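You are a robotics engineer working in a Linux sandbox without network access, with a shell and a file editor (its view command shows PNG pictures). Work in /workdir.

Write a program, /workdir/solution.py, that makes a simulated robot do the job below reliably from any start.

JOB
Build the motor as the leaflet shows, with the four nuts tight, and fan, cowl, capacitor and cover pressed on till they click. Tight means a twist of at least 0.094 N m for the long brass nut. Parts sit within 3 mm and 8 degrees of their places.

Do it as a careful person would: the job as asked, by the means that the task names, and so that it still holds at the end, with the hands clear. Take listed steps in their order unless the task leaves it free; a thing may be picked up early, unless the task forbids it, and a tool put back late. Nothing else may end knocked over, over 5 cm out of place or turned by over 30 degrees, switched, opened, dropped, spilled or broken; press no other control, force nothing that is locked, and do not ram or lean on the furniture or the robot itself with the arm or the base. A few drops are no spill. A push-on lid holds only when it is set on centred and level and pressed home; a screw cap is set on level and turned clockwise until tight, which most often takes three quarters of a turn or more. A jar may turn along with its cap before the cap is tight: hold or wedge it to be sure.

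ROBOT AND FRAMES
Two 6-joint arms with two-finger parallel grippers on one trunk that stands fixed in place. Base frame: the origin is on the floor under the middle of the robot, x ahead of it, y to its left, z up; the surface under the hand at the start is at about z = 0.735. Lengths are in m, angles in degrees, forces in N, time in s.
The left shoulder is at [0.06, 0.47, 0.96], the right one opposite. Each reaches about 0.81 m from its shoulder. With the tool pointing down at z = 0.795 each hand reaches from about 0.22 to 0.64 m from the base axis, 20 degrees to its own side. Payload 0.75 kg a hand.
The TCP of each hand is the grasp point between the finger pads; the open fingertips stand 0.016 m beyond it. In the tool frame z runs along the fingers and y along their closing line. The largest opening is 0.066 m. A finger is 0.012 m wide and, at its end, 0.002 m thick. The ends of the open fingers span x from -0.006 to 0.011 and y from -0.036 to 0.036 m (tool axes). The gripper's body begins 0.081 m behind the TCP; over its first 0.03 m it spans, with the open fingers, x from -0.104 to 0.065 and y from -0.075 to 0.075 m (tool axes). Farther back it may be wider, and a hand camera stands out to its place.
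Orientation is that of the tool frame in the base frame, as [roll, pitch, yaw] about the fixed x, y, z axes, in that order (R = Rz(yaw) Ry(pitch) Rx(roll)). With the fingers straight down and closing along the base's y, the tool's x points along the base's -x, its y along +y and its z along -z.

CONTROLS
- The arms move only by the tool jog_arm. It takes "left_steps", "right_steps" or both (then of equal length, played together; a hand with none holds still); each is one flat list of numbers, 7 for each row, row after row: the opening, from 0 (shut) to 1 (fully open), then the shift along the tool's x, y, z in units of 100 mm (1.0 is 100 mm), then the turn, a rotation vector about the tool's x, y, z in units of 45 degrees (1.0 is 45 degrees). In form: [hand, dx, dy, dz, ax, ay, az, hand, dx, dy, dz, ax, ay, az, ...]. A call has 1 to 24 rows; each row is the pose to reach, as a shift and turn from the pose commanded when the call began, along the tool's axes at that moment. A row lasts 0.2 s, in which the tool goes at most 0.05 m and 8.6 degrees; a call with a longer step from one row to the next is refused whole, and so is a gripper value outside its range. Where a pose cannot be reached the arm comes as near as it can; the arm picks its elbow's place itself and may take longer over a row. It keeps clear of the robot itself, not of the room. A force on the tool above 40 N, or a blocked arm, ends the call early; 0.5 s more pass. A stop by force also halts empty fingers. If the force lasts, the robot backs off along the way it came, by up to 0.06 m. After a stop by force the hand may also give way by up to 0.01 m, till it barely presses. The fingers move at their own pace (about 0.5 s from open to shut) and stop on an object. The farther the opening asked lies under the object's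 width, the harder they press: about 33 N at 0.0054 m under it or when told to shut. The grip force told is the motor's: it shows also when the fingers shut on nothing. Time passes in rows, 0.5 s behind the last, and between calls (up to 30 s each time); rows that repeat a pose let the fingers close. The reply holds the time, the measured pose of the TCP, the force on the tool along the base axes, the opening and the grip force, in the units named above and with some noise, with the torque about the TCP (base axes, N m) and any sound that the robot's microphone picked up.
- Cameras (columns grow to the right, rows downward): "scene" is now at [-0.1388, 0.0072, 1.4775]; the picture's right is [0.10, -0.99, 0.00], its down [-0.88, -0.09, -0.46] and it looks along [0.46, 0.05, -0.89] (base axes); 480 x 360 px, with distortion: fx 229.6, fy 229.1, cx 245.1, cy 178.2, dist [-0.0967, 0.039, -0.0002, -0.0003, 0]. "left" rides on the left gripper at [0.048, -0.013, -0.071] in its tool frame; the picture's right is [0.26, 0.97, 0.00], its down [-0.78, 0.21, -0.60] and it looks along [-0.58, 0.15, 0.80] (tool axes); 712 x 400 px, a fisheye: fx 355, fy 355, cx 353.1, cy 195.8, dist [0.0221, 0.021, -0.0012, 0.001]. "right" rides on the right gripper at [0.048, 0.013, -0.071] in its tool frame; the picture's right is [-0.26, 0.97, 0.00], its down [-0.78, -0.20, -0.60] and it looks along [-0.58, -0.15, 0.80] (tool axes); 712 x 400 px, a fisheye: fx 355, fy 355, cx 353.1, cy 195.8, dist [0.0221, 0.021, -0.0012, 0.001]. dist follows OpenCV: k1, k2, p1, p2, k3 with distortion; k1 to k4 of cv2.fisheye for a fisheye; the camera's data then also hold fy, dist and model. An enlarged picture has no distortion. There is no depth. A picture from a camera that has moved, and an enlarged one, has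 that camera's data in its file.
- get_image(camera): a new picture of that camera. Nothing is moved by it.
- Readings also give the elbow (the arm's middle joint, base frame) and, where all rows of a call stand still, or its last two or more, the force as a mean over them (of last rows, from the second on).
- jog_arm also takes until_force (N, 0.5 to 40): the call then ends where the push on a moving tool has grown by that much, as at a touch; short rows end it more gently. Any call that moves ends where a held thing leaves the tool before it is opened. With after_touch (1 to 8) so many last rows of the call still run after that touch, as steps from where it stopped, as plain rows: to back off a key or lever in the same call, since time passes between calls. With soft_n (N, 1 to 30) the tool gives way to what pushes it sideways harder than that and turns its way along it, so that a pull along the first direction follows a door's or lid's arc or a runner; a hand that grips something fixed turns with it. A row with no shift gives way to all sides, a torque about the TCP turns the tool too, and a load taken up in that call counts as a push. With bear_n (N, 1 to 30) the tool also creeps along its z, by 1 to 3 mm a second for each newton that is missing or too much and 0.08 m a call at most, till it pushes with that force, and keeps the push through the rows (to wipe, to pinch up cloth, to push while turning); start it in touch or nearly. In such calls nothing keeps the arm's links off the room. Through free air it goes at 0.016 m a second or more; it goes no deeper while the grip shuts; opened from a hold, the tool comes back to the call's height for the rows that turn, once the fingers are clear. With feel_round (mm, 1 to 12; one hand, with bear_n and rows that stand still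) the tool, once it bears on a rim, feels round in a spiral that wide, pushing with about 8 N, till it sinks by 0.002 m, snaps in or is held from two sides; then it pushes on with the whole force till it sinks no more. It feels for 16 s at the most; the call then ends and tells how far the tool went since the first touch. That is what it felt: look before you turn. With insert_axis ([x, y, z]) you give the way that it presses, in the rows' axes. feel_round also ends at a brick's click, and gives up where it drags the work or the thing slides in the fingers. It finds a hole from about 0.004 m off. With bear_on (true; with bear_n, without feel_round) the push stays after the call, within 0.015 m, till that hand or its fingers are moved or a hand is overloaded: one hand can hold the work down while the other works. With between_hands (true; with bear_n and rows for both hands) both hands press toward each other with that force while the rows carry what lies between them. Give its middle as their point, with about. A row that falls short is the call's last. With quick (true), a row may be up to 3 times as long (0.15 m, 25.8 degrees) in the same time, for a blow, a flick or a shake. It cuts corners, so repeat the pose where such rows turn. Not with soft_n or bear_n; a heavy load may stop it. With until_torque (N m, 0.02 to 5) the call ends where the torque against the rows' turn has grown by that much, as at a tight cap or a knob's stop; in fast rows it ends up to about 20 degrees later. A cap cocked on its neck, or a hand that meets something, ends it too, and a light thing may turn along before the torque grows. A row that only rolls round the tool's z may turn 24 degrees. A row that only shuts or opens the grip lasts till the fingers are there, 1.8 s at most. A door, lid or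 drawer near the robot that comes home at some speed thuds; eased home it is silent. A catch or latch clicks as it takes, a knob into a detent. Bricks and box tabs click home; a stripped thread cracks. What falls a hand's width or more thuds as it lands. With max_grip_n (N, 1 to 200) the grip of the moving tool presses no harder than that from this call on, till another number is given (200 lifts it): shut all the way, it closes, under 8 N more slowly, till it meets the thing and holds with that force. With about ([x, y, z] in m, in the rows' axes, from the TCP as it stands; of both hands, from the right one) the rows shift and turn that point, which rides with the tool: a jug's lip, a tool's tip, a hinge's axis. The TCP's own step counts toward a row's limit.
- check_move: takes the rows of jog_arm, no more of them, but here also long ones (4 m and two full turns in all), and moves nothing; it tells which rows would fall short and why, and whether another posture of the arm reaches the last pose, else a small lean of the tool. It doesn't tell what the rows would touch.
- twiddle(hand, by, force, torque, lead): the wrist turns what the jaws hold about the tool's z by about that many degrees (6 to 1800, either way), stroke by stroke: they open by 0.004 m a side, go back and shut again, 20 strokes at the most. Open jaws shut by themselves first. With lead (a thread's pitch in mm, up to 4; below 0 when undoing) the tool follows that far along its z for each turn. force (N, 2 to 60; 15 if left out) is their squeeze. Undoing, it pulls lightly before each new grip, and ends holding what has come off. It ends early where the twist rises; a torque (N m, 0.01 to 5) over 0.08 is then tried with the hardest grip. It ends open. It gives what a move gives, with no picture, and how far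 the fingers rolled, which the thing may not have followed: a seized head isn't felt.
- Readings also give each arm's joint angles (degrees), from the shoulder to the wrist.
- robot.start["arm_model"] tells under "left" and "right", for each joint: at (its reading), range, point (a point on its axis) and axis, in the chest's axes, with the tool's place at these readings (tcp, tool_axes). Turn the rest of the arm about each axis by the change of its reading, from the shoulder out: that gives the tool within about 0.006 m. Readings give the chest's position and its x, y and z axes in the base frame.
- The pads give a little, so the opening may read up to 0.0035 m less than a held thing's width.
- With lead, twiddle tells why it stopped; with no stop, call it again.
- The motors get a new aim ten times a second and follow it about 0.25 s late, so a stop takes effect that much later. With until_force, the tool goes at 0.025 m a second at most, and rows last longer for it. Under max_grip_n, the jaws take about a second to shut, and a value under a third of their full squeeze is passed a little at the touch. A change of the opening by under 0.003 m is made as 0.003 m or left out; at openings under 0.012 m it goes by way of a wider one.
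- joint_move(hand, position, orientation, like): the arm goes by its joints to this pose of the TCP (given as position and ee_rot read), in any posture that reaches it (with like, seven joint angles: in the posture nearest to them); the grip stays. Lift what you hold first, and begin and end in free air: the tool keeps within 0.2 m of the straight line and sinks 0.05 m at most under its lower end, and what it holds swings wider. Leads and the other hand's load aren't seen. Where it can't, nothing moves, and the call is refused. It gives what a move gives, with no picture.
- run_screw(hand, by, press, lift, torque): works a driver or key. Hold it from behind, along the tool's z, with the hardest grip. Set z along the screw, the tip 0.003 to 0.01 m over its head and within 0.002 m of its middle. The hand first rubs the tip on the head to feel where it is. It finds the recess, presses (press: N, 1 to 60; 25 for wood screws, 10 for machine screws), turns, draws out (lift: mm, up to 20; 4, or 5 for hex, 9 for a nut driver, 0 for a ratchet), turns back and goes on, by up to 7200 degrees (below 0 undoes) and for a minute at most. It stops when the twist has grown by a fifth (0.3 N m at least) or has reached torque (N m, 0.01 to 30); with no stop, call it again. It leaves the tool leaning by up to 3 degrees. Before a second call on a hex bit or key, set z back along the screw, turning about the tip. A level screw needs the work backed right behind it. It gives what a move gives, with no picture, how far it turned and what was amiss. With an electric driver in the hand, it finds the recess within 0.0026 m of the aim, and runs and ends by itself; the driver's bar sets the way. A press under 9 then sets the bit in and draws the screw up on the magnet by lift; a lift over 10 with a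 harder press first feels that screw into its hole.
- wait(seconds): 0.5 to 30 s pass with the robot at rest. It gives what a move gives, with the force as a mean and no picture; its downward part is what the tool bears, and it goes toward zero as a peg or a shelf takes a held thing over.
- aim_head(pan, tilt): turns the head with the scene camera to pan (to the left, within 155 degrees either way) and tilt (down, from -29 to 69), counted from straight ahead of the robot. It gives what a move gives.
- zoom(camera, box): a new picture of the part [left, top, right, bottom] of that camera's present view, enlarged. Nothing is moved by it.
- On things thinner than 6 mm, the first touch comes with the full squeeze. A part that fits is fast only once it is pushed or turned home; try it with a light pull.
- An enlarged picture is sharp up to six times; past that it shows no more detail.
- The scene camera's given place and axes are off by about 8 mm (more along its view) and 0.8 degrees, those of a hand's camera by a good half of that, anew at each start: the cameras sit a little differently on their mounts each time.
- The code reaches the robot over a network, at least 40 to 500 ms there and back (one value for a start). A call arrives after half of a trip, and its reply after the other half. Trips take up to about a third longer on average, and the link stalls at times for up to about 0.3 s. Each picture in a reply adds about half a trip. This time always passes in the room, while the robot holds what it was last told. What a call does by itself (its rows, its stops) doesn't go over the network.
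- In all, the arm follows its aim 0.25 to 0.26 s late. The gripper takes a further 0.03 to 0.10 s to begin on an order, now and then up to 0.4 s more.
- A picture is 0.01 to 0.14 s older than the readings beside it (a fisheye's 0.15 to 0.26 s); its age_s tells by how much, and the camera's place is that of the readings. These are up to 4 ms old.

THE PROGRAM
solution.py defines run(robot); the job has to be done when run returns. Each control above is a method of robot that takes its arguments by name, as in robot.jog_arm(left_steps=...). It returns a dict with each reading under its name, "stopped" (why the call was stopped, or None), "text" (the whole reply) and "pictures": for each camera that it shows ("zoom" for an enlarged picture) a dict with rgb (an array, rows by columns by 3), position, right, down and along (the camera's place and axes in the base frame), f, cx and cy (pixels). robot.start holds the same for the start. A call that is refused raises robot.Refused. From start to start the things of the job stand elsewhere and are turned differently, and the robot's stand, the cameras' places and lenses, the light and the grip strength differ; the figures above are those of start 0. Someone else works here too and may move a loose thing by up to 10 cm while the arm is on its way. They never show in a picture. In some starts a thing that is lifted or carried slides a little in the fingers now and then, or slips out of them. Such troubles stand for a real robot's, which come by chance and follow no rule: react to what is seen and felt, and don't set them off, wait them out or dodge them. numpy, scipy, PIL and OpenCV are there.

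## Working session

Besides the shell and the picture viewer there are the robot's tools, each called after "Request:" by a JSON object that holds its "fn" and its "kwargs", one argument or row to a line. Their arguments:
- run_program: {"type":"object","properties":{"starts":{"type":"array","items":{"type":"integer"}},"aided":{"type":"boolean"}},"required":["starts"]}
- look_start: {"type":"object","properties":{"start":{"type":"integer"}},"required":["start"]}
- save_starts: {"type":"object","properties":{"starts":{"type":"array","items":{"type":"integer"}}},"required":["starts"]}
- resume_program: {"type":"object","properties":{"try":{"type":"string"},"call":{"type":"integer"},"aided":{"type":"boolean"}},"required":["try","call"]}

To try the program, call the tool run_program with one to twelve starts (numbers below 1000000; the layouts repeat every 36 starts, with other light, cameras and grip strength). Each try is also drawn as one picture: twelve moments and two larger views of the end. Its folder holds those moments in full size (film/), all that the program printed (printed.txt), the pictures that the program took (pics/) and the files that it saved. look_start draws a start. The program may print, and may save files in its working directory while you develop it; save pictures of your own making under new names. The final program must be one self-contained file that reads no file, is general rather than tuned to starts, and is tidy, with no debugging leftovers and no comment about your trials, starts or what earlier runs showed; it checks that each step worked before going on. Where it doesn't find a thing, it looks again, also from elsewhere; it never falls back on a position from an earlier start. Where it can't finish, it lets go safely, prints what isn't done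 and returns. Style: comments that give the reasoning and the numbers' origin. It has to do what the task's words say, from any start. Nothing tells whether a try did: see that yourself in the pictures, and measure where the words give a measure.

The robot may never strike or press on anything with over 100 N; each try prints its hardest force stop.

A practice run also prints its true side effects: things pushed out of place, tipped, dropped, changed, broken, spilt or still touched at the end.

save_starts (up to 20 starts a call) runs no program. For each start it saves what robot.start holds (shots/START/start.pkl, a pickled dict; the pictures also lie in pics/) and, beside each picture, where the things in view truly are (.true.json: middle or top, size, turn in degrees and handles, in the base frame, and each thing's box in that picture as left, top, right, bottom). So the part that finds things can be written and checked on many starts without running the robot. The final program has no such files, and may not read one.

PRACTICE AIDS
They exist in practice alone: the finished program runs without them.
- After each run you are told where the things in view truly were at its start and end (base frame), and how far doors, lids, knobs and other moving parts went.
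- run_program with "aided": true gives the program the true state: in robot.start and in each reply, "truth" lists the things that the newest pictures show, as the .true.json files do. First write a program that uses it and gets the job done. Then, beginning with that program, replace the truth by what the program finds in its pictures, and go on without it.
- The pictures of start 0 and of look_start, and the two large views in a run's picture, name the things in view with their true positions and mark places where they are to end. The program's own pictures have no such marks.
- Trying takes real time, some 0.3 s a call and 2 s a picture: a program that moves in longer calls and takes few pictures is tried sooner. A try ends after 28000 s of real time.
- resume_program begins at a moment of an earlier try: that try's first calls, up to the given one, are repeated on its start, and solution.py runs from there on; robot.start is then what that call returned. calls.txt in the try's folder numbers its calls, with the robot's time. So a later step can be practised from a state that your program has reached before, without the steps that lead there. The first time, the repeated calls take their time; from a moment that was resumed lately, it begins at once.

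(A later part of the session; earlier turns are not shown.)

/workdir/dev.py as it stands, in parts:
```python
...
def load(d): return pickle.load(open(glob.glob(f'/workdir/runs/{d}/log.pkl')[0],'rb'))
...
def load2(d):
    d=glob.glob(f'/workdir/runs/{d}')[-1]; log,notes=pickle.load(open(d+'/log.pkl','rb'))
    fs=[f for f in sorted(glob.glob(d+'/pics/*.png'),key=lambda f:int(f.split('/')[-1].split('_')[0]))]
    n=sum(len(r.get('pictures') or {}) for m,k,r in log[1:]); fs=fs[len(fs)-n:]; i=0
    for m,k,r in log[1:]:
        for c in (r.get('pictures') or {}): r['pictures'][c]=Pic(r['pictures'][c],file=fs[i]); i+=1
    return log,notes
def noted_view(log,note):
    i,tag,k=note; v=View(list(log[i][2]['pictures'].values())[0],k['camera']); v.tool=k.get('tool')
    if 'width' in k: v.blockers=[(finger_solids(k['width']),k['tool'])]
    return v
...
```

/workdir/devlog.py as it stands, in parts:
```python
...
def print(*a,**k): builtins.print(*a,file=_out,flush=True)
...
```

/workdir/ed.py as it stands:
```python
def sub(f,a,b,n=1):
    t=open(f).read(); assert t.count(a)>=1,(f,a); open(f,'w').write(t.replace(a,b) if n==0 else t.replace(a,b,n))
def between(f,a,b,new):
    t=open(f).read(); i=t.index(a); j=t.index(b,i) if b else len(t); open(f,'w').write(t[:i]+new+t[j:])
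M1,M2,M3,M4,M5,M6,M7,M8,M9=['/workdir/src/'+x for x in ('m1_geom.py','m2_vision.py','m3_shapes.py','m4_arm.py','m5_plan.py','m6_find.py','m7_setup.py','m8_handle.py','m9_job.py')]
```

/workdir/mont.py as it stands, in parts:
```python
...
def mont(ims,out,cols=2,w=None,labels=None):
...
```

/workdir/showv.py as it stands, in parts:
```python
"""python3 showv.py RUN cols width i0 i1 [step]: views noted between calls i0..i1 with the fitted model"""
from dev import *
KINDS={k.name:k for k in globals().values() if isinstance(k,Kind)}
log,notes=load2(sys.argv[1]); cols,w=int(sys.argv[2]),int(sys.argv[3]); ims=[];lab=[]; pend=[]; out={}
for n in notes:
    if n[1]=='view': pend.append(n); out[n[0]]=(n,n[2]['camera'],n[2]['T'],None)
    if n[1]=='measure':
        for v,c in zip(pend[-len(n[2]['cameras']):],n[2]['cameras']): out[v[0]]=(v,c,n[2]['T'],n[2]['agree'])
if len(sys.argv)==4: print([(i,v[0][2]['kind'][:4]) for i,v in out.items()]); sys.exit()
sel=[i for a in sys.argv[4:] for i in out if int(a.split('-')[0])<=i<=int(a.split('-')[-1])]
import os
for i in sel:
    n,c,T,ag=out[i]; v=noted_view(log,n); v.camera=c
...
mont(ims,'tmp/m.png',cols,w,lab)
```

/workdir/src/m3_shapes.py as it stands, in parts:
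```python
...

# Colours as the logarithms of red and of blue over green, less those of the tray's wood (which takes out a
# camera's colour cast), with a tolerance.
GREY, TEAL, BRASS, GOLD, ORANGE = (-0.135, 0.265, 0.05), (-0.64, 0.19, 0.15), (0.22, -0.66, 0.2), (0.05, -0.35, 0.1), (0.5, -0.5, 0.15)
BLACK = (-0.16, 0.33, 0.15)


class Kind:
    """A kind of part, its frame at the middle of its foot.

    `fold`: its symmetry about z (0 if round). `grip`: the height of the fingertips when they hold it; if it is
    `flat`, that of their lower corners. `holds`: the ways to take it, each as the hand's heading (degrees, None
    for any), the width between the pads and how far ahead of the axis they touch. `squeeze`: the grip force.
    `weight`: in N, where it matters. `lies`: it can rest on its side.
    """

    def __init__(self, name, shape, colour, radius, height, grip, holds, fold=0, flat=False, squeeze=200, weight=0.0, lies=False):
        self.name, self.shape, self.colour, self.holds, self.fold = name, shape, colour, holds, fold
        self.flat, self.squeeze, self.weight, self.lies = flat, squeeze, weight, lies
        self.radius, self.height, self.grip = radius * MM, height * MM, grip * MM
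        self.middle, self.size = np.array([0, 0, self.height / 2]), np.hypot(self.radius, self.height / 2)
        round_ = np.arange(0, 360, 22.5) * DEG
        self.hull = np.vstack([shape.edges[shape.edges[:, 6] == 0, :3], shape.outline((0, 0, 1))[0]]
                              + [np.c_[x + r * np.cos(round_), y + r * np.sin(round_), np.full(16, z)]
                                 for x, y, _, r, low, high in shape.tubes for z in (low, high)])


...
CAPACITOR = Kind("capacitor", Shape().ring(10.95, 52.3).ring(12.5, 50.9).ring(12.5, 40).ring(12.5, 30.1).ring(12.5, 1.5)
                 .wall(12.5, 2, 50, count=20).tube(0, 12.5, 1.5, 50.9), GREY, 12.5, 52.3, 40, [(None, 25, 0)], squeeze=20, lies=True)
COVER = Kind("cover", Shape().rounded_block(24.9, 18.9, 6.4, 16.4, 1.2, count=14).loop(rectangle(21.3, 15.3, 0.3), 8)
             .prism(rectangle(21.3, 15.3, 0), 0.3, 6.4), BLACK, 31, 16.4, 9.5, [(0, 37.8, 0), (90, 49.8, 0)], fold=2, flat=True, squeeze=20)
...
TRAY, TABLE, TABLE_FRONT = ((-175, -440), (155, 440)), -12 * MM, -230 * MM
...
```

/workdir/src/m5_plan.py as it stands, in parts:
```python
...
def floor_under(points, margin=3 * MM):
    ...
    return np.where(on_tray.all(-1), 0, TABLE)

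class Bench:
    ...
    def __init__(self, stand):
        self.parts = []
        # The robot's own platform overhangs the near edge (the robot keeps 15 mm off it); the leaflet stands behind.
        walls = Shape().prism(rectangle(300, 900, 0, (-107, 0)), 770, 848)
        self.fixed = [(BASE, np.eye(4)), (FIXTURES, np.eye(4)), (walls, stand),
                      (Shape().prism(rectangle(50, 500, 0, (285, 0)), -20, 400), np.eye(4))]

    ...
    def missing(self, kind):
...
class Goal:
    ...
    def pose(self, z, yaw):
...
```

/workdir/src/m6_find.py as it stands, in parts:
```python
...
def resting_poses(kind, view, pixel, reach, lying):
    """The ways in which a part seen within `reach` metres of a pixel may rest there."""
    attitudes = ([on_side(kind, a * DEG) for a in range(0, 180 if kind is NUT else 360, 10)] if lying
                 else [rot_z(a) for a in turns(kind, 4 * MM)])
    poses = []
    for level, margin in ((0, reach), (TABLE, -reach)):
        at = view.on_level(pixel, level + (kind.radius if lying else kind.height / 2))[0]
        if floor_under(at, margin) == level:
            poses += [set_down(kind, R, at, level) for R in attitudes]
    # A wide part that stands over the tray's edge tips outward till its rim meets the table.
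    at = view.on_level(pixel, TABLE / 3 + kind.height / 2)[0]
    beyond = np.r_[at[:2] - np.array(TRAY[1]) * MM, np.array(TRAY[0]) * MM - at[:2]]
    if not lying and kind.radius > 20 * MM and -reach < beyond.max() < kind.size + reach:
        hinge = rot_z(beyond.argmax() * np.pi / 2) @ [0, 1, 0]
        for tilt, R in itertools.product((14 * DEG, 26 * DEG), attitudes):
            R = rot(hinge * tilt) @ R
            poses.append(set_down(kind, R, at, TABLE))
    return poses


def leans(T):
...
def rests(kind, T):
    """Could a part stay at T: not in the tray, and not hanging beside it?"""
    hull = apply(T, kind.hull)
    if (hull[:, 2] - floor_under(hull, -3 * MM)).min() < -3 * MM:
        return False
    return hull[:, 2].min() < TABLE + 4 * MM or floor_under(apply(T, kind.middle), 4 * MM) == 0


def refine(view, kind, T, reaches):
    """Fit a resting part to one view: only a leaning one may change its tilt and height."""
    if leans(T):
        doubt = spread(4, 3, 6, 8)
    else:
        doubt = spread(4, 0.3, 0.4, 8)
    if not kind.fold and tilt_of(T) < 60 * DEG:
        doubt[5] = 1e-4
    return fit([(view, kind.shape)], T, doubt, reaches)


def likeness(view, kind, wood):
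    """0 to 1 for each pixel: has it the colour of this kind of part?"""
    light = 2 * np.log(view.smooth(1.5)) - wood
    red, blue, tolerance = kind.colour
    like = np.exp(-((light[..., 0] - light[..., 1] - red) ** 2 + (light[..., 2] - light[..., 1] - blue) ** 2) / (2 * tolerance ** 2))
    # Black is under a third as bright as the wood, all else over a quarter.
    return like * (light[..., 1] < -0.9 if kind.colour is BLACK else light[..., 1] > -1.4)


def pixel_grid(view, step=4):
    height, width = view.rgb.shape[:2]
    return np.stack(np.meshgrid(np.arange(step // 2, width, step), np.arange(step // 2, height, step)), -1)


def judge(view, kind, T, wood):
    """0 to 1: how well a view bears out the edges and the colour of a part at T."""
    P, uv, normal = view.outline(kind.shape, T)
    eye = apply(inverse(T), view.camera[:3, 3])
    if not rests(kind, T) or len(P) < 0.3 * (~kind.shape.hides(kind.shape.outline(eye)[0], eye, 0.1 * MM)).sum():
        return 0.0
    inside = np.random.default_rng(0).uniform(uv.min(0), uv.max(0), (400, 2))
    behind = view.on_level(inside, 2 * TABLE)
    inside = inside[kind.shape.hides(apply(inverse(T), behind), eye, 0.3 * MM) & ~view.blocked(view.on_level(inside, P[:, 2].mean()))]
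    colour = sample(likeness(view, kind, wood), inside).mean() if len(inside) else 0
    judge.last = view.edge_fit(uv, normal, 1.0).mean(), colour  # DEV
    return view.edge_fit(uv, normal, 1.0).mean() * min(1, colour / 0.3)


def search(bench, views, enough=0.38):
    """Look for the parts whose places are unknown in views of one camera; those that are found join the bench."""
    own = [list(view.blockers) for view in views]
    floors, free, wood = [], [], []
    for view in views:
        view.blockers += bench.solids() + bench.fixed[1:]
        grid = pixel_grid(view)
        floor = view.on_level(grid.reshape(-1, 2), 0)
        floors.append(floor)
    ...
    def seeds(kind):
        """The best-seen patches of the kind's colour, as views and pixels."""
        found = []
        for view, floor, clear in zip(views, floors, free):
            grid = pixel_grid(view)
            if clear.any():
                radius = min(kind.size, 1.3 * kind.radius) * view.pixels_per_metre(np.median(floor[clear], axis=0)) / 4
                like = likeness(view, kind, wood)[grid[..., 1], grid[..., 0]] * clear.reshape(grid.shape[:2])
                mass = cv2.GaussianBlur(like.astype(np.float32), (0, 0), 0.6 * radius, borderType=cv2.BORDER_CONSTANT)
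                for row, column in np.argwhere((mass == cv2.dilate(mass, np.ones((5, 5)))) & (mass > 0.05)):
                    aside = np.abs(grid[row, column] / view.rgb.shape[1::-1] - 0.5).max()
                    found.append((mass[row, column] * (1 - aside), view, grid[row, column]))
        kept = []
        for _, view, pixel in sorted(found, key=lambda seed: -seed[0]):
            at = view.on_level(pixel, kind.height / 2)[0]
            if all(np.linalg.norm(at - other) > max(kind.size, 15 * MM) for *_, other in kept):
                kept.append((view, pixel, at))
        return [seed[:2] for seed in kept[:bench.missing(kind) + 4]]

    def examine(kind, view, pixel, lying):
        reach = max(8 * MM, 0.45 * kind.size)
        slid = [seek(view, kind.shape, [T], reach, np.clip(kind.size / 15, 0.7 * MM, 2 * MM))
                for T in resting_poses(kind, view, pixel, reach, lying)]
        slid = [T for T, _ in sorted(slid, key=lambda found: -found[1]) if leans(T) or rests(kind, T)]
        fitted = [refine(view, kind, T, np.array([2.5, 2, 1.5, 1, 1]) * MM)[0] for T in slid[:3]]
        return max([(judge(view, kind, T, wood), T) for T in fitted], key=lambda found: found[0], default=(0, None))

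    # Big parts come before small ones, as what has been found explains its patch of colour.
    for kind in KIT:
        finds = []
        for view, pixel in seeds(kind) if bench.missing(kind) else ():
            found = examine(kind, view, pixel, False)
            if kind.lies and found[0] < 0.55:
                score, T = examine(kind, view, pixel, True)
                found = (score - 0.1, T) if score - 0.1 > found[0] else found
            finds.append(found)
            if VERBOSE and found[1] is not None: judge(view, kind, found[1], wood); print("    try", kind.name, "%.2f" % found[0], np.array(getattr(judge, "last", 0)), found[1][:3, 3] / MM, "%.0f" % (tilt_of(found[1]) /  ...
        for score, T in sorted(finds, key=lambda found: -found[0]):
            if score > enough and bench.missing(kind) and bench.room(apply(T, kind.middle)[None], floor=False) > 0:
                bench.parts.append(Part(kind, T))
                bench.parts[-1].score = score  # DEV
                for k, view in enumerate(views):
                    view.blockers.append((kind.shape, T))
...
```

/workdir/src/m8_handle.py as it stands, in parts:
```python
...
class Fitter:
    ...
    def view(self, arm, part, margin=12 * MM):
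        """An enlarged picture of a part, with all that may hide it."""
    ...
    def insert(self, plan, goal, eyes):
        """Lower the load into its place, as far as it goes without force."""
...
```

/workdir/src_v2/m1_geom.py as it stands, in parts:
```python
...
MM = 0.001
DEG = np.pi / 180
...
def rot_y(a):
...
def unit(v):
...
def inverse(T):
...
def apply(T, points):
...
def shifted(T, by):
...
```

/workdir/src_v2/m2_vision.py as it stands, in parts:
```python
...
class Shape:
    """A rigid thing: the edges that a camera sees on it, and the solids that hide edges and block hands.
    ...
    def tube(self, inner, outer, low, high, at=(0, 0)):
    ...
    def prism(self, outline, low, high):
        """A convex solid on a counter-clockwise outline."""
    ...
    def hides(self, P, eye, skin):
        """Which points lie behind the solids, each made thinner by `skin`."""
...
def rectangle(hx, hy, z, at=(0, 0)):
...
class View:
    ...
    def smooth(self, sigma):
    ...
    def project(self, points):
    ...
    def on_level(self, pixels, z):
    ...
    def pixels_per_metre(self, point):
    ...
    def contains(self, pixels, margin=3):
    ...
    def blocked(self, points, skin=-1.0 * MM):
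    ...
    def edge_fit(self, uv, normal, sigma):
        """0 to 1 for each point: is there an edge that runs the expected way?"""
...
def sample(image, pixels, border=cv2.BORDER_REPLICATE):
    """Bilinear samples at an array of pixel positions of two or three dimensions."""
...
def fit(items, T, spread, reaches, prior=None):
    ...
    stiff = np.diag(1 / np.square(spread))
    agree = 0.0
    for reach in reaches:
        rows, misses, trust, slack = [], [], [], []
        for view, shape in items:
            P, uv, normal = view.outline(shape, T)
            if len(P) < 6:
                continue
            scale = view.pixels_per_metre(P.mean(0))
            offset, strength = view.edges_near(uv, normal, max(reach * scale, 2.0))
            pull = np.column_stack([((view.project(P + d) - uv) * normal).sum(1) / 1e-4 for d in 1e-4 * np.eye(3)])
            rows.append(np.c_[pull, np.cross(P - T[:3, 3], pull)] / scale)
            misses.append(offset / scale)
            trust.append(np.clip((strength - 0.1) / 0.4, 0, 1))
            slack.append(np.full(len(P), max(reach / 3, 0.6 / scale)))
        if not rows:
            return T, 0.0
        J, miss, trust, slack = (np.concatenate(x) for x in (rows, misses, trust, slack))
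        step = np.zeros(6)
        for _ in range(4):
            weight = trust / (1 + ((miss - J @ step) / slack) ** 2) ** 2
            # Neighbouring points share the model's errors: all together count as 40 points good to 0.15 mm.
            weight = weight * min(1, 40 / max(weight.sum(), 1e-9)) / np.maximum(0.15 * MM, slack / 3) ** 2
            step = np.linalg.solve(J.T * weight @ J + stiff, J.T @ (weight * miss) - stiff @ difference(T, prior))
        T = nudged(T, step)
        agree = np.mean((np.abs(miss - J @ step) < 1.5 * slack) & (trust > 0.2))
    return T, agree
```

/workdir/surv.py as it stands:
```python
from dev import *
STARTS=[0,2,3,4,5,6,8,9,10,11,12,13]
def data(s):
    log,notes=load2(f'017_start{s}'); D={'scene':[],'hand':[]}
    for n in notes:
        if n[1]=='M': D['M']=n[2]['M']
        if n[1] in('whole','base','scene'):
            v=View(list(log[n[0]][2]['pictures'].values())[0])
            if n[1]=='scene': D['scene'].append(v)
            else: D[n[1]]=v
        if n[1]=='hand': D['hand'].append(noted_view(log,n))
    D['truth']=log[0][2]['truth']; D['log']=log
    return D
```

View /workdir/tmp/m.png

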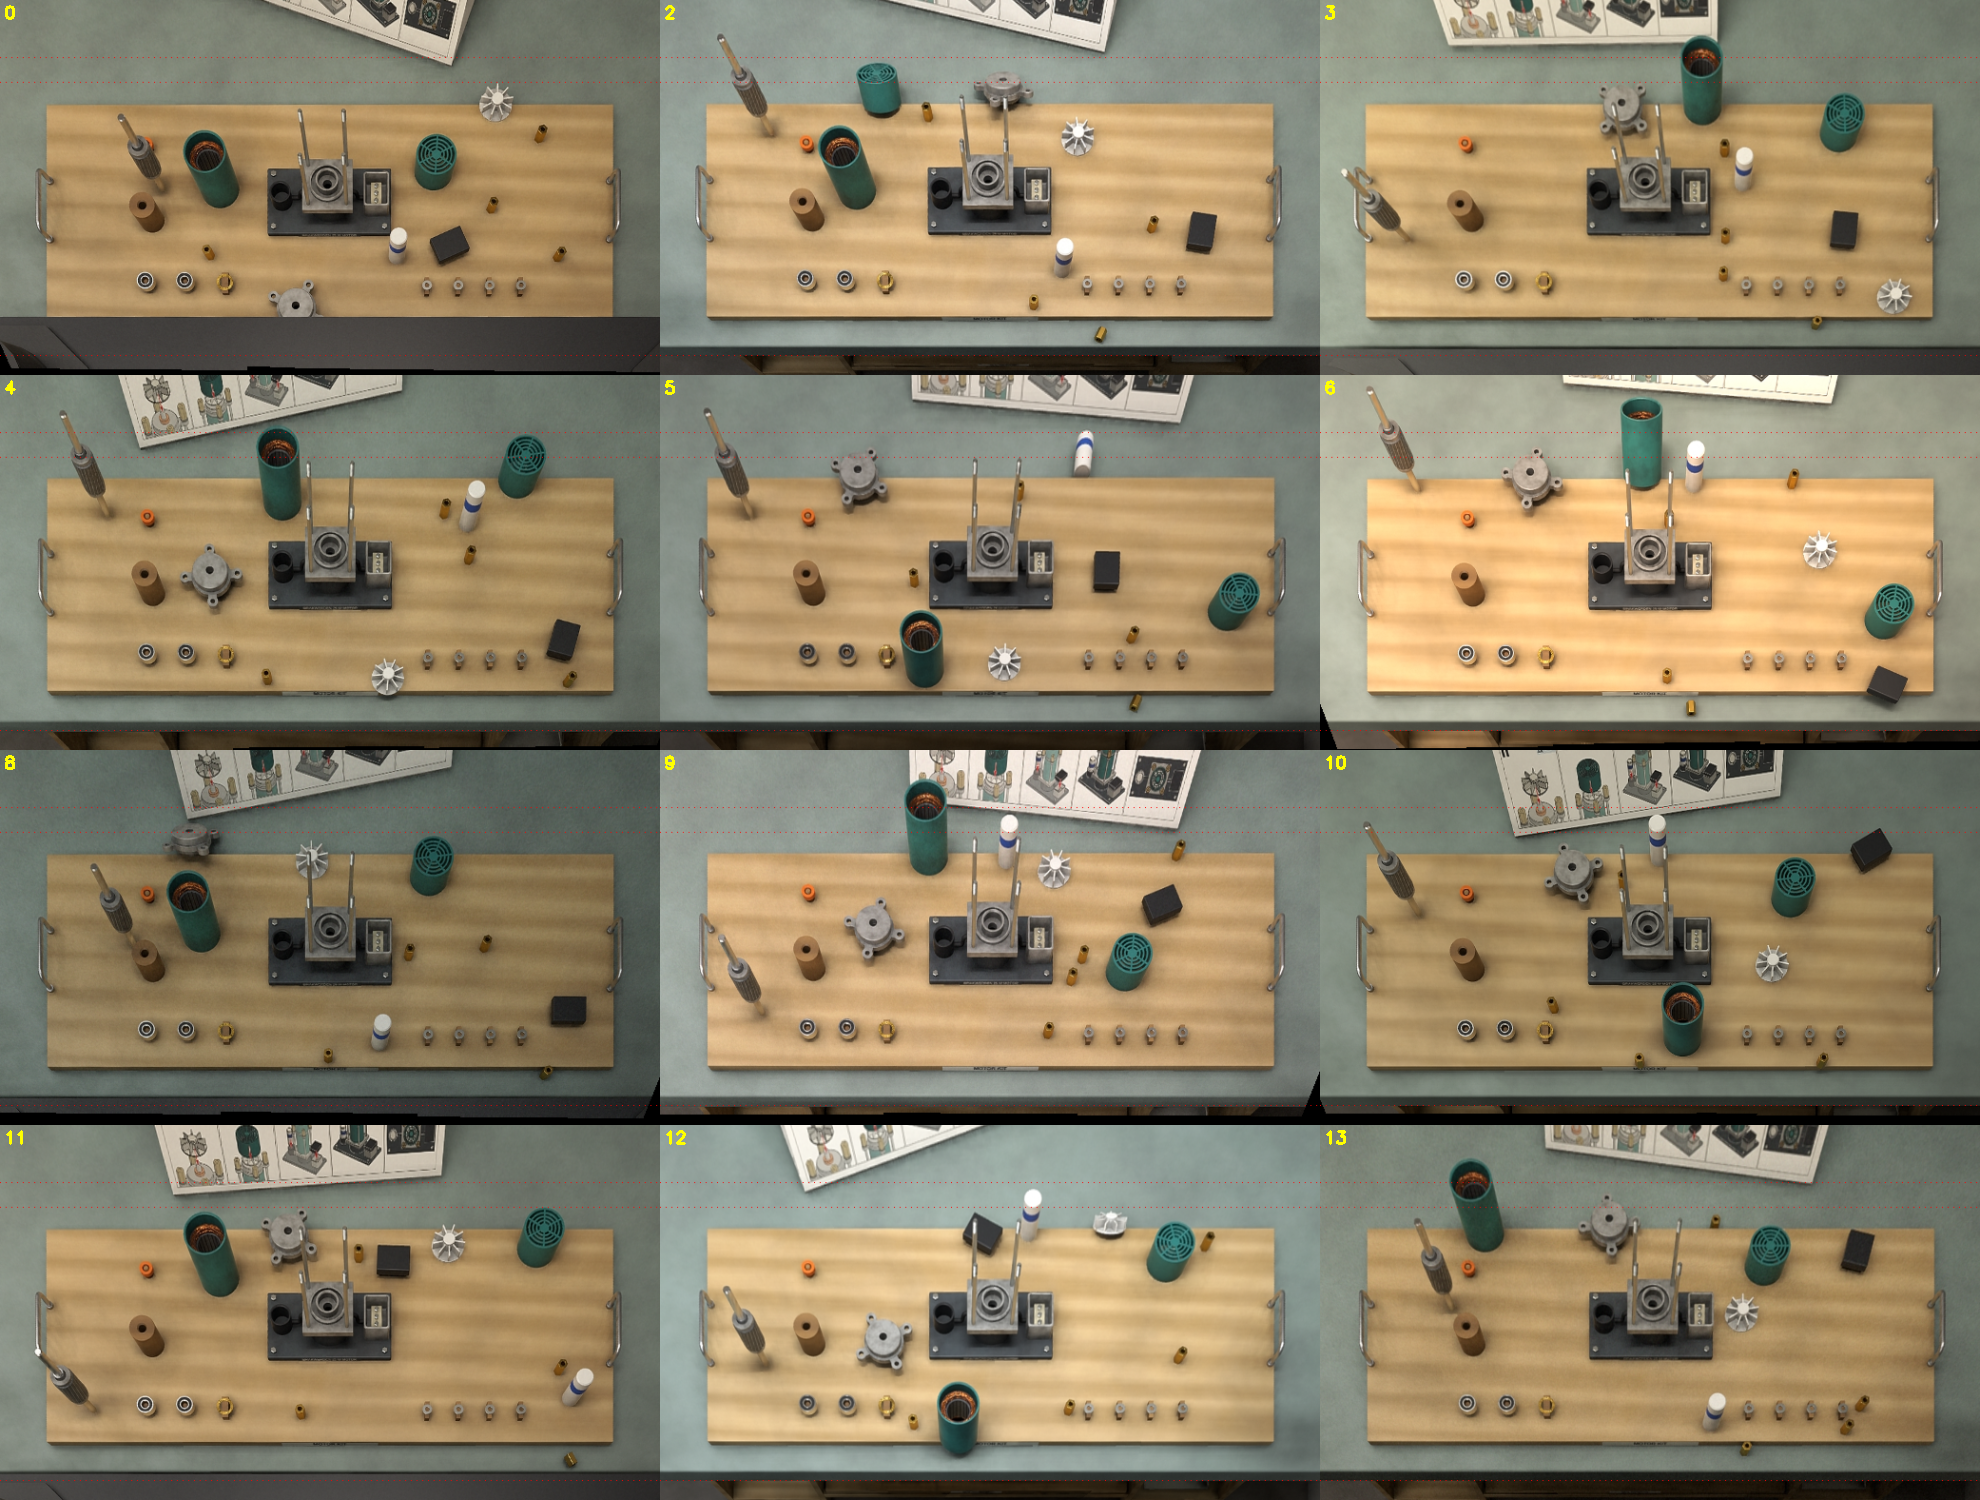

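```bash
cd /workdir && cat > tmp/f4.py <<'EOF'
import sys; sys.path.insert(0,'/workdir')
from surv import *
ST=pickle.load(open('tmp/sceneT.pkl','rb'))
for s in (0,2,3,4,6,8,12,13):
    D=data(s); M,L=pickle.load(open(f'tmp/lay{s}.pkl','rb')); o=[]
    for v in D['scene']: v.camera=inverse(ST[s])@v.given
    for nm,pt in (('capacitor',(-12,0,35)),('cover',(0,0,16))):
      T=[T for n,T in L if n==nm][0]
      for v in D['scene']+D['hand']:
        P=T[:3,3]+np.array([pt])*MM
        if nm=='capacitor': P=T[:3,3]+[0,0,.035]+.0125*unit((v.camera[:3,3]-T[:3,3])*[1,1,0])[None]
        uv=v.project(P)
        if not v.contains(uv,20).all() or v.blocked(P).any(): continue
        g=pixel_grid(v).reshape(-1,2); F=v.on_level(g,0); on=(floor_under(F)==0)&~v.blocked(F); wood=2*np.log(np.median(v.tone[g[on,1],g[on,0]],0))
        l=sample(2*np.log(v.smooth(1.5)),uv)[0]-wood; o.append((nm[:3],np.array([l[1],l[0]-l[1],l[2]-l[1]])))
    print(s,' '.join(f'{a}{b}' for a,b in o))
EOF
python3 tmp/f4.py
```

```text
0 cap[-0.89 -0.31  0.8 ] cap[-0.86 -0.49  0.94] cap[-1.22 -0.31  0.74] cap[-1.21 -0.26  0.73] cov[-0.95 -0.16  0.32] cov[-0.99 -0.16  0.37] cov[-0.98 -0.16  0.36] cov[-1.09 -0.14  0.32] cov[-0.74 -0.17  0.34] cov[-0.81 -0.15  0.32]
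2 cap[-1.13 -0.22  0.68] cap[-1.22 -0.27  0.68] cap[-1.38 -0.23  0.63] cov[-1.1  -0.16  0.34] cov[-1.11 -0.17  0.32] cov[-1.14 -0.16  0.35] cov[-0.91 -0.16  0.32] cov[-0.61 -0.16  0.29]
3 cap[-0.7  -0.34  0.78] cap[-0.78 -0.33  0.81] cap[-0.74 -0.35  0.8 ] cap[-0.76 -0.32  0.79] cap[-1.08 -0.3   0.72] cap[-1.1  -0.29  0.72] cap[-0.98 -0.37  0.8 ] cov[-1.1  -0.17  0.34] cov[-1.1  -0.17  0.34] cov[-1.1  -0.17  0.35] cov[-1.1  -0.16  0.33] cov[-0.92 -0.15  0.3 ]
4 cap[-0.87 -0.46  0.93] cap[-0.87 -0.43  0.92] cap[-1.06 -0.37  0.85] cap[-0.89 -0.45  0.94] cov[-1.17 -0.17  0.36] cov[-0.82 -0.17  0.33] cov[-0.8  -0.17  0.34]
6 cap[-0.85 -0.43  0.89] cap[-0.83 -0.43  0.89] cap[-0.88 -0.51  0.95] cap[-1.02 -0.35  0.81] cap[-0.92 -0.38  0.83] cov[-1.08 -0.16  0.34] cov[-0.56 -0.16  0.34]
8 cap[-0.86 -0.47  0.87] cap[-0.87 -0.53  0.94] cap[-1.28 -0.29  0.74] cov[-1.2  -0.19  0.35] cov[-0.86 -0.18  0.34] cov[-0.6  -0.17  0.35]
12 cap[-0.83 -0.33  0.78] cap[-0.83 -0.33  0.78] cap[-0.82 -0.3   0.71] cap[-1.   -0.38  0.78] cap[-1.03 -0.34  0.76] cap[-0.98 -0.35  0.78] cov[-1.06 -0.18  0.32] cov[-1.05 -0.18  0.33] cov[-1.08 -0.12  0.32] cov[-1.08 -0.15  0.28] cov[-1.   -0.16  0.31] cov[-0.98 -0.16  0.29]
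13 cap[-1.01 -0.33  0.78] cap[-1.01 -0.37  0.79] cap[-0.95 -0.05  0.34] cov[-1.21 -0.18  0.34] cov[-1.24 -0.18  0.34] cov[-1.27 -0.16  0.37] cov[ 0.06 -0.18  0.3 ] cov[-1.17 -0.16  0.35] cov[-1.08 -0.16  0.35]
```

```bash
cd /workdir && python3 - <<'EOF'
from ed import *
sub(M3,'BLACK = (-0.16, 0.33, 0.15)','BLACK, BLUE_BAND = (-0.16, 0.33, 0.08), (-0.37, 0.82, 0.17)')
sub(M3,'.tube(0, 12.5, 1.5, 50.9), GREY,','.tube(0, 12.5, 1.5, 50.9),\n                 BLUE_BAND,')
between(M6,'    # Black is under','def pixel_grid','''    return like * (light[..., 1] < -0.5) if kind.colour is BLACK else like


''')
between(M6,'    inside = np.random','def search','''    scale = view.pixels_per_metre(P.mean(0))
    pixels = np.random.default_rng(0).uniform(uv.min(0) - 8 * MM * scale, uv.max(0) + 8 * MM * scale, (800, 2))
    pixels = pixels[view.contains(pixels) & ~view.blocked(view.on_level(pixels, P[:, 2].mean()))]
    behind, like = apply(inverse(T), view.on_level(pixels, 2 * TABLE)), sample(likeness(view, kind, wood), pixels)
    inside, around = kind.shape.hides(behind, eye, 0.3 * MM), ~kind.shape.hides(behind, eye, -2.5 * MM)
    # The colour has to end where the part ends: the leaflet, too, is grey and full of edges.
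    contrast = like[inside].sum() / max(inside.sum(), 1) - 2 * np.percentile(np.r_[like[around], 0], 70)
    judge.last = view.edge_fit(uv, normal, 1.0).mean(), contrast  # DEV
    return view.edge_fit(uv, normal, 1.0).mean() * np.clip(contrast / 0.12, 0, 1)


''')
sub(M6,'''        return max([(judge(view, kind, T, wood), T) for T in fitted]''','''        fitted = [slid_to_table(view, kind, T) if leans(T) else T for T in fitted]
        return max([(judge(view, kind, T, wood), T) for T in fitted]''')
sub(M6,'''def refine(view''','''def slid_to_table(view, kind, T):
    sight = T[:3, 3] - view.camera[:3, 3]
    return shifted(T, sight * (TABLE - apply(T, kind.hull)[:, 2].min()) / sight[2])


def refine(view''')
sub(M6,'''min() < -3 * MM:''','''min() < (-6 if leans(T) else -3) * MM:''')
sub(M6,'(score - 0.1, T) if score - 0.1 >','(score - 0.05, T) if score - 0.05 >')
sub(M6,'''                for row, column''','''                mass -= cv2.GaussianBlur(like.astype(np.float32), (0, 0), 2 * radius)
                for row, column''')
sub(M6,'(mass > 0.05)','(mass > 0.03)')
sub(M6,'bench.missing(kind) + 4]','bench.missing(kind) + 5]')
sub(M6,'(14 * DEG, 26 * DEG)','(16 * DEG, 28 * DEG)')
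sub(M5,'''(Shape().prism(rectangle(50, 500, 0, (285, 0)), -20, 400), np.eye(4))]''','''(Shape().prism(rectangle(50, 500, 0, (50, 0)), -20, 400), pose([0.25, 0, 0], rot_y(12 * DEG)))]''')
EOF
python3 tmp/f2.py; python3 tmp/f2.py 0 2 11 v | awk '$1!="try" || ($3+0>0.25 || $5+0>0.25)'
```

```text
start 0 8s 10s missing ['top end shield']
    stato 0.88 e0 | cowl 0.74 e-1 | cover 0.88 e-1 | fan 0.61 e1 | rotor 0.65 e0 | nut 0.74 e0 | nut 0.73 e1 | nut 0.72 e1 | nut 0.72 e1 | H:capac 0.55 e-1
start 2 9s 12s missing ['top end shield', 'capacitor']
    stato 0.88 e0 | cowl 0.47 e-1 t19 z-2 | cover 0.85 e-1 | fan 0.54 e1 | rotor 0.65 e1 | nut 0.71 e0 | nut 0.70 e0 | nut 0.69 e0 | nut 0.63 e1 t90 z-6
start 3 8s 4s missing []
    stato 0.80 e2 | cowl 0.60 e-1 | cover 0.92 e-1 | top e 0.52 e0 | fan 0.62 e0 | nut 0.68 e0 | nut 0.66 e0 | nut 0.64 e0 z-12 | nut 0.63 e0 | H:rotor 0.74 e0 | H:capac 0.48 e-1
start 4 9s 0s missing []
    stato 0.81 e1 | cowl 0.66 e-1 | cover 0.89 e-1 | top e 0.62 e0 | fan 0.71 e0 | rotor 0.65 e0 | capac 0.45 e-1 | nut 0.72 e0 | nut 0.72 e1 | nut 0.68 e1 | nut 0.67 e1
start 5 8s 1s missing []
    stato 0.88 e1 | cowl 0.68 e-1 | cover 0.89 e-1 | top e 0.53 e1 | fan 0.58 e0 | rotor 0.63 e1 | nut 0.72 e0 | nut 0.69 e0 | nut 0.58 e0 | nut 0.57 e1 t90 z-6 | H:capac 0.42 e-1 t89
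start 6 10s 0s missing []
    stato 0.83 e1 t20 | cowl 0.76 e1 | cover 0.84 e-1 | top e 0.57 e0 | fan 0.60 e0 | rotor 0.68 e0 | capac 0.39 e-1 | nut 0.76 e0 | nut 0.71 e0 t90 z-6 | nut 0.68 e1 | nut 0.68 e199
start 8 7s 8s missing ['top end shield']
    stato 0.85 e1 | cowl 0.70 e-1 | cover 0.88 e-1 | fan 0.57 e0 | rotor 0.67 e0 | capac 0.44 e-1 | nut 0.75 e0 | nut 0.70 e1 | nut 0.69 e0 | nut 0.59 e1 z-12
start 9 7s 0s missing []
    stato 0.79 e2 | cowl 0.75 e-1 | cover 0.84 e-1 | top e 0.61 e0 | fan 0.59 e1 | rotor 0.68 e0 | capac 0.40 e-1 | nut 0.73 e0 | nut 0.66 e0 | nut 0.66 e0 | nut 0.63 e1
start 10 9s 0s missing []
    stato 0.85 e1 | cowl 0.74 e1 | cover 0.68 e-1 | top e 0.61 e0 | fan 0.67 e0 | rotor 0.69 e0 | capac 0.47 e-1 | nut 0.76 e219 | nut 0.75 e0 | nut 0.63 e0 | nut 0.61 e0
start 11 8s 1s missing []
    stato 0.85 e1 | cowl 0.56 e4 | cover 0.83 e-1 | top e 0.56 e0 | fan 0.58 e0 | rotor 0.66 e0 | capac 0.51 e-1 | nut 0.69 e1 | nut 0.69 e258 | nut 0.69 e0 | H:nut 0.66 e1 t90 z-6
start 12 9s 1s missing []
    stato 0.84 e1 | cowl 0.58 e-1 | cover 0.85 e-1 | top e 0.59 e0 | fan 0.48 e5 t20 z-4 | rotor 0.67 e1 | nut 0.72 e0 | nut 0.65 e1 | nut 0.62 e0 | nut 0.61 e0 | H:capac 0.59 e-1
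start 13 8s 1s missing ['capacitor']
    stato 0.82 e2 | cowl 0.64 e-1 | cover 0.92 e-1 | top e 0.52 e0 | fan 0.53 e1 | rotor 0.66 e1 | nut 0.63 e0 z-12 | nut 0.60 e1 | nut 0.59 e1 | nut 0.58 e0 z-12
    try stator 0.88 [0.88 0.42] [ 23.58 170.15  -0.23] 0
    try stator 0.49 [0.49 0.38] [  20.58 -152.98   -0.2 ] 1
    try cowl 0.74 [0.74 0.56] [  51.57 -161.38   -0.29] 0
    try cover 0.88 [0.88 0.75] [ -70.2 -184.2    0.1] 1
    try fan 0.61 [0.61 0.63] [ 152.64 -257.44   -0.01] 0
    try fan 0.17 [0.17 0.27] [ 227.17 -165.26  -12.02] 1
    try fan 0.16 [0.16 0.44] [-146.22   44.96    0.02] 0
    try rotor 0.37 [0.42 0.58] [ 223.66 -231.3     3.31] 88
    try rotor 0.25 [0.25 0.4 ] [-186.77   19.    -12.01] 0
    try rotor 0.65 [0.65 0.23] [ 24.7  258.72  -0.15] 0
    try capacitor 0.33 [0.72 0.05] [ -81.03 -104.28    0.03] 0
    try nut 0.72 [0.72 0.56] [ -82.71 -353.48   -0.06] 1
    try nut 0.73 [0.73 0.66] [  -7.48 -250.31   -0.  ] 1
    try nut 0.72 [0.72 0.56] [ 101.74 -324.81   -0.07] 1
    try nut 0.74 [0.74 0.51] [-79.85 184.99  -0.05] 1
    try capacitor 0.55 [0.76 0.09] [ -81.39 -104.78   -0.07] 1
start 0 8s 10s missing ['top end shield']
    stato 0.88 e0 | cowl 0.74 e-1 | cover 0.88 e-1 | fan 0.61 e1 | rotor 0.65 e0 | nut 0.74 e0 | nut 0.73 e1 | nut 0.72 e1 | nut 0.72 e1 | H:capac 0.55 e-1
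    try stator 0.88 [0.88 0.35] [ 19.49 206.2   -0.32] 1
    try stator 0.29 [0.34 0.23] [148.26 118.35  29.95] 88
    try cowl 0.47 [0.47 0.38] [160.65 167.86  -2.13] 19
    try cover 0.85 [0.85 0.69] [ -55.38 -323.8    -0.01] 1
    try cover 0.35 [0.37 0.11] [161.48 367.87  -0.08] 30
    try cover 0.00 [ 0.41 -0.4 ] [-200.98 -329.8   -12.05] 0
    try cover 0.26 [0.4  0.08] [150.85 -39.79  -2.42] 24
    try cover 0.30 [0.34 0.11] [156.38   6.57  -4.61] 21
    try fan 0.54 [0.54 0.72] [  98.6  -136.15   -0.12] 0
    try rotor 0.26 [0.31 0.14] [146.56 -82.9   15.48] 92
    try rotor 0.65 [0.65 0.14] [109.53 338.24  -0.1 ] 0
    try rotor 0.20 [0.25 0.3 ] [ 268.57 -101.96    3.35] 91
    try nut 0.69 [0.69 0.56] [132.5   94.97  -0.07] 0
    try nut 0.70 [0.7  0.49] [-158.7   -68.21   -0.03] 0
    try nut 0.71 [0.71 0.59] [ -39.86 -250.42   -0.06] 1
    try nut 0.63 [0.68 0.26] [-192.17 -176.93   -5.72] 90
    try nut 0.34 [0.39 0.48] [132.36  83.14   6.45] 90
    try top end shield 0.31 [0.31 0.17] [146.77 -36.82  -0.78] 28
    try capacitor 0.32 [0.66 0.06] [-104.73 -112.     -0.15] 1
start 2 10s 12s missing ['top end shield', 'capacitor']
    stato 0.88 e0 | cowl 0.47 e-1 t19 z-2 | cover 0.85 e-1 | fan 0.54 e1 | rotor 0.65 e1 | nut 0.71 e0 | nut 0.70 e0 | nut 0.69 e0 | nut 0.63 e1 t90 z-6
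    try stator 0.85 [0.85 0.43] [ 79.67 170.24  -0.59] 0
    try stator 0.46 [0.46 0.19] [  85.43 -308.06   -0.31] 2
    try cowl 0.56 [0.56 0.36] [ 127.39 -321.34   -0.09] 0
    try cover 0.83 [0.83 0.67] [ 95.98 -98.16   0.11] 1
    try cover 0.36 [0.39 0.11] [-98.28 396.43   0.03] 0
    try cover 0.61 [0.66 0.11] [-193.53  -28.51   -4.83] 28
    try cover 0.43 [0.57 0.09] [-193.67 -384.35   -5.09] 28
    try cover 0.49 [0.65 0.09] [-193.57  -62.29   -4.96] 28
    try top end shield 0.56 [0.56 0.62] [129.17  61.02  -0.15] 0
    try fan 0.58 [0.58 0.67] [ 127.39 -183.22   -0.02] 0
    try fan 0.19 [0.19 0.4 ] [226.52 166.15 -12.07] 1
    try fan 0.17 [0.17 0.3 ] [-93.15 408.25   0.02] 0
    try rotor 0.66 [0.66 0.34] [-125.7   366.46   -0.22] 0
    try rotor 0.23 [0.23 0.29] [-131.19 -359.42    0.04] 0
    try rotor 0.32 [0.37 0.7 ] [228.68 -92.3    3.42] 90
    try capacitor 0.51 [0.74 0.08] [-107.66 -372.72   -0.02] 0
    try nut 0.69 [0.69 0.65] [ -65.51 -354.48   -0.1 ] 1
    try nut 0.69 [0.69 0.55] [-133.94   43.99   -0.02] 0
    try nut 0.69 [0.69 0.5 ] [108.5  -45.24  -0.09] 1
    try nut 0.66 [0.71 0.2 ] [-208.03 -380.24   -5.81] 90
start 11 8s 1s missing []
    stato 0.85 e1 | cowl 0.56 e4 | cover 0.83 e-1 | top e 0.56 e0 | fan 0.58 e0 | rotor 0.66 e0 | capac 0.51 e-1 | nut 0.69 e1 | nut 0.69 e258 | nut 0.69 e0 | H:nut 0.66 e1 t90 z-6
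```

```bash
cd /workdir && python3 - <<'EOF'
from ed import *
between(M3,'# Colours as','class Kind','''# Colours as the logarithms of red and of blue over green, less those of the tray's wood (which takes out a
# camera's colour cast); then a tolerance, and the least share of a part's picture that has the colour.
GREY, TEAL, BLACK = (-0.135, 0.265, 0.05, 0.14), (-0.64, 0.19, 0.15, 0.2), (-0.16, 0.33, 0.08, 0.4)
BRASS, GOLD, ORANGE = (0.22, -0.66, 0.2, 0.2), (0.05, -0.35, 0.1, 0.15), (0.5, -0.5, 0.15, 0.2)
BLUE_BAND = (-0.37, 0.82, 0.17, 0.04)


''')
sub(M6,'red, blue, tolerance = kind.colour','red, blue, tolerance, _ = kind.colour')
sub(M6,'contrast / 0.12','contrast / kind.colour[3]')
sub(M6,'(mass > 0.03)','(mass > kind.colour[3] / 5)')
EOF
python3 tmp/f2.py 0 2 8 v | grep "top e"
```

```text
    try top end shield 0.00 [0.88 0.75] [ 136.03 -237.57    0.97] 28
    try top end shield 0.00 [ 0.21 -0.99] [ 223.87 -142.52    1.02] 30
    try top end shield 0.23 [0.23 0.49] [-163.53   46.8    -0.04] 0
    try top end shield 0.11 [0.12 0.13] [ -60.99 -120.94    0.07] 1
    try top end shield 0.00 [ 0.06 -0.06] [-120.94 -441.74    3.41] 35
    try top end shield 0.00 [ 0.06 -0.06] [125.18 134.09   9.09] 48
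    try top end shield 0.00 [ 0.03 -0.09] [-177.71  457.54   -6.92] 18
    try top end shield 0.06 [0.07 0.12] [-197.66  339.72   -5.38] 24
    try top end shield 0.00 [0.07 0.12] [123.45 433.4   10.08] 49
    try top end shield 0.00 [ 0.47 -1.38] [ 205.18 -106.96    1.27] 29
    try top end shield 0.00 [ 0.47 -1.38] [125.69 146.79   7.85] 48
    try top end shield 0.27 [0.27 0.48] [-156.13   44.85   -0.2 ] 0
    try top end shield 0.03 [0.06 0.08] [-164.45  192.01    0.07] 0
    try top end shield 0.00 [ 0.22 -0.22] [212.24  28.64   1.02] 28
    try top end shield 0.00 [ 0.06 -0.12] [-141.51 -462.24   -3.37] 27
    try top end shield 0.00 [ 0.19 -0.18] [ 175.2  -189.67   -1.8 ] 30
    try top end shield 0.18 [0.18 0.49] [ 230.4  -182.5    -7.82] 15
    try top end shield 0.00 [ 0.01 -0.11] [ 144.59 -469.87   -3.49] 27
    try top end shield 0.00 [ 0.17 -0.92] [ 233.77 -141.3    -3.05] 24
    try top end shield 0.10 [0.11 0.12] [-170.82 -189.33    0.04] 0
    try top end shield 0.00 [ 0.1 -0.2] [213.26  22.39   5.03] 33
start 0 7s 11s missing ['top end shield']
    try top end shield 0.25 [0.25 0.22] [152.63 -10.83  -4.28] 27
    try top end shield 0.12 [0.12 0.37] [  74.98 -131.65   -0.03] 0
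    try top end shield 0.03 [0.15 0.03] [151.3  377.48  -3.  ] 29
    try top end shield 0.00 [0.15 0.03] [ 126.25 -305.97    5.73] 44
    try top end shield 0.00 [ 0.07 -0.1 ] [-195.67 -452.72   -7.  ] 18
    try top end shield 0.08 [0.15 0.07] [-191.38  -51.3    -3.52] 23
    try top end shield 0.00 [ 0.06 -1.35] [-196.56  402.81   -1.19] 28
    try top end shield 0.01 [0.07 0.02] [-204.02  284.24  -12.09] 0
    try top end shield 0.00 [ 0.01 -0.09] [141.47 482.29 -12.  ] 0
    try top end shield 0.00 [ 0.02 -0.11] [150.03 465.85 -11.99] 0
    try top end shield 0.00 [ 0.02 -0.16] [218.11  43.01   0.93] 28
    try top end shield 0.08 [0.08 0.22] [-229.67  116.31   -9.17] 10
    try top end shield 0.00 [ 0.4  -0.22] [142.12 -15.27   0.14] 28
    try top end shield 0.00 [ 0.07 -1.05] [-228.61 -305.74   -3.07] 26
    try top end shield 0.05 [0.11 0.06] [-205.25 -370.22  -12.09] 1
    try top end shield 0.00 [0.11 0.06] [133.51 -36.87  -4.19] 27
    try top end shield 0.00 [ 0.34 -1.69] [ 191.71 -173.41   -0.42] 28
    try top end shield 0.00 [ 0.21 -0.74] [ 195.22 -179.01    0.94] 29
    try top end shield 0.00 [ 0.02 -0.07] [ -26.72 -461.39   -7.3 ] 17
    try top end shield 0.31 [0.31 0.17] [146.77 -36.82  -0.78] 28
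    try top end shield 0.00 [ 0.1  -1.15] [-225.1  -200.43   -1.09] 27
    try top end shield 0.00 [ 0.1  -1.15] [135.43 -13.93  -1.93] 30
start 2 8s 11s missing ['top end shield']
    try top end shield 0.26 [0.26 0.53] [170.15 214.16  -7.32] 17
    try top end shield 0.00 [0.26 0.53] [124.61   9.92  -0.95] 29
    try top end shield 0.07 [0.07 0.13] [-151.88  -70.42    0.02] 0
    try top end shield 0.15 [0.15 0.15] [ 69.58 318.85   0.17] 1
    try top end shield 0.00 [0.15 0.15] [ 134.21 -276.95    0.85] 28
    try top end shield 0.00 [ 0.26 -1.16] [174.26 191.89  -0.27] 28
    try top end shield 0.03 [0.05 0.08] [-205.02  344.17  -12.1 ] 0
    try top end shield 0.00 [ 0.02 -0.12] [-87.31 467.97 -12.  ] 0
    try top end shield 0.00 [ 0.27 -1.43] [180.44 183.28  -1.09] 28
    try top end shield 0.00 [ 0.18 -1.44] [199.15 174.47  -2.63] 27
    try top end shield 0.09 [0.09 0.14] [-210.93  246.58    4.41] 32
    try top end shield 0.16 [0.16 0.2 ] [-197.67 -373.29   -7.09] 18
    try top end shield 0.00 [ 0.07 -0.81] [-218.28 -223.7   -11.99] 0
    try top end shield 0.00 [ 0.6  -1.49] [186.23 121.94   2.79] 30
    try top end shield 0.00 [ 0.06 -0.01] [-223.55 -192.02    0.28] 27
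    try top end shield 0.00 [ 0.66 -1.49] [178.22 133.99   0.45] 28
start 8 7s 8s missing ['top end shield']
```

```bash
cd /workdir && python3 showv.py 016_start1 3 500 | tr ',' '\n' | paste - - | grep "top" | head -20 | tr '\n' ' '; python3 - <<'EOF'
import sys; sys.path.insert(0,'/workdir')
from surv import *
ims=[]
for s,c in ((2,(162,-21,8)),(8,(175,215,5))):
    D=data(s)
    for v in D['hand']:
        uv=v.project(np.array(c)*MM)[0]
        if v.contains(uv,50) and not v.blocked(np.array([c])*MM)[0]:
            x,y=uv.astype(int); ims.append(cv2.resize(cv2.getRectSubPix(v.rgb[:,:,::-1].copy(),(200,200),(float(x),float(y))),(500,500),interpolation=cv2.INTER_CUBIC))
log,notes=load2('016_start1')
vs=[n for n in notes if n[1]=='view' and n[2]['kind']=='top end shield']
for n in vs[1:5]: ims.append(cv2.resize(noted_view(log,n).rgb[:,:,::-1],(500,500)))
mont(ims,'tmp/m.png',4,480)
EOF
```

```text
 (237	 'top ')  (250	 'top ')  (251	 'top ')  (261	 'top ')  (262	 'top ')  (270	 'top ')  (271	 'top ')  (275	 'top ')  (276	 'top ')  (282	 'top ')  (283	 'top ')] 
```

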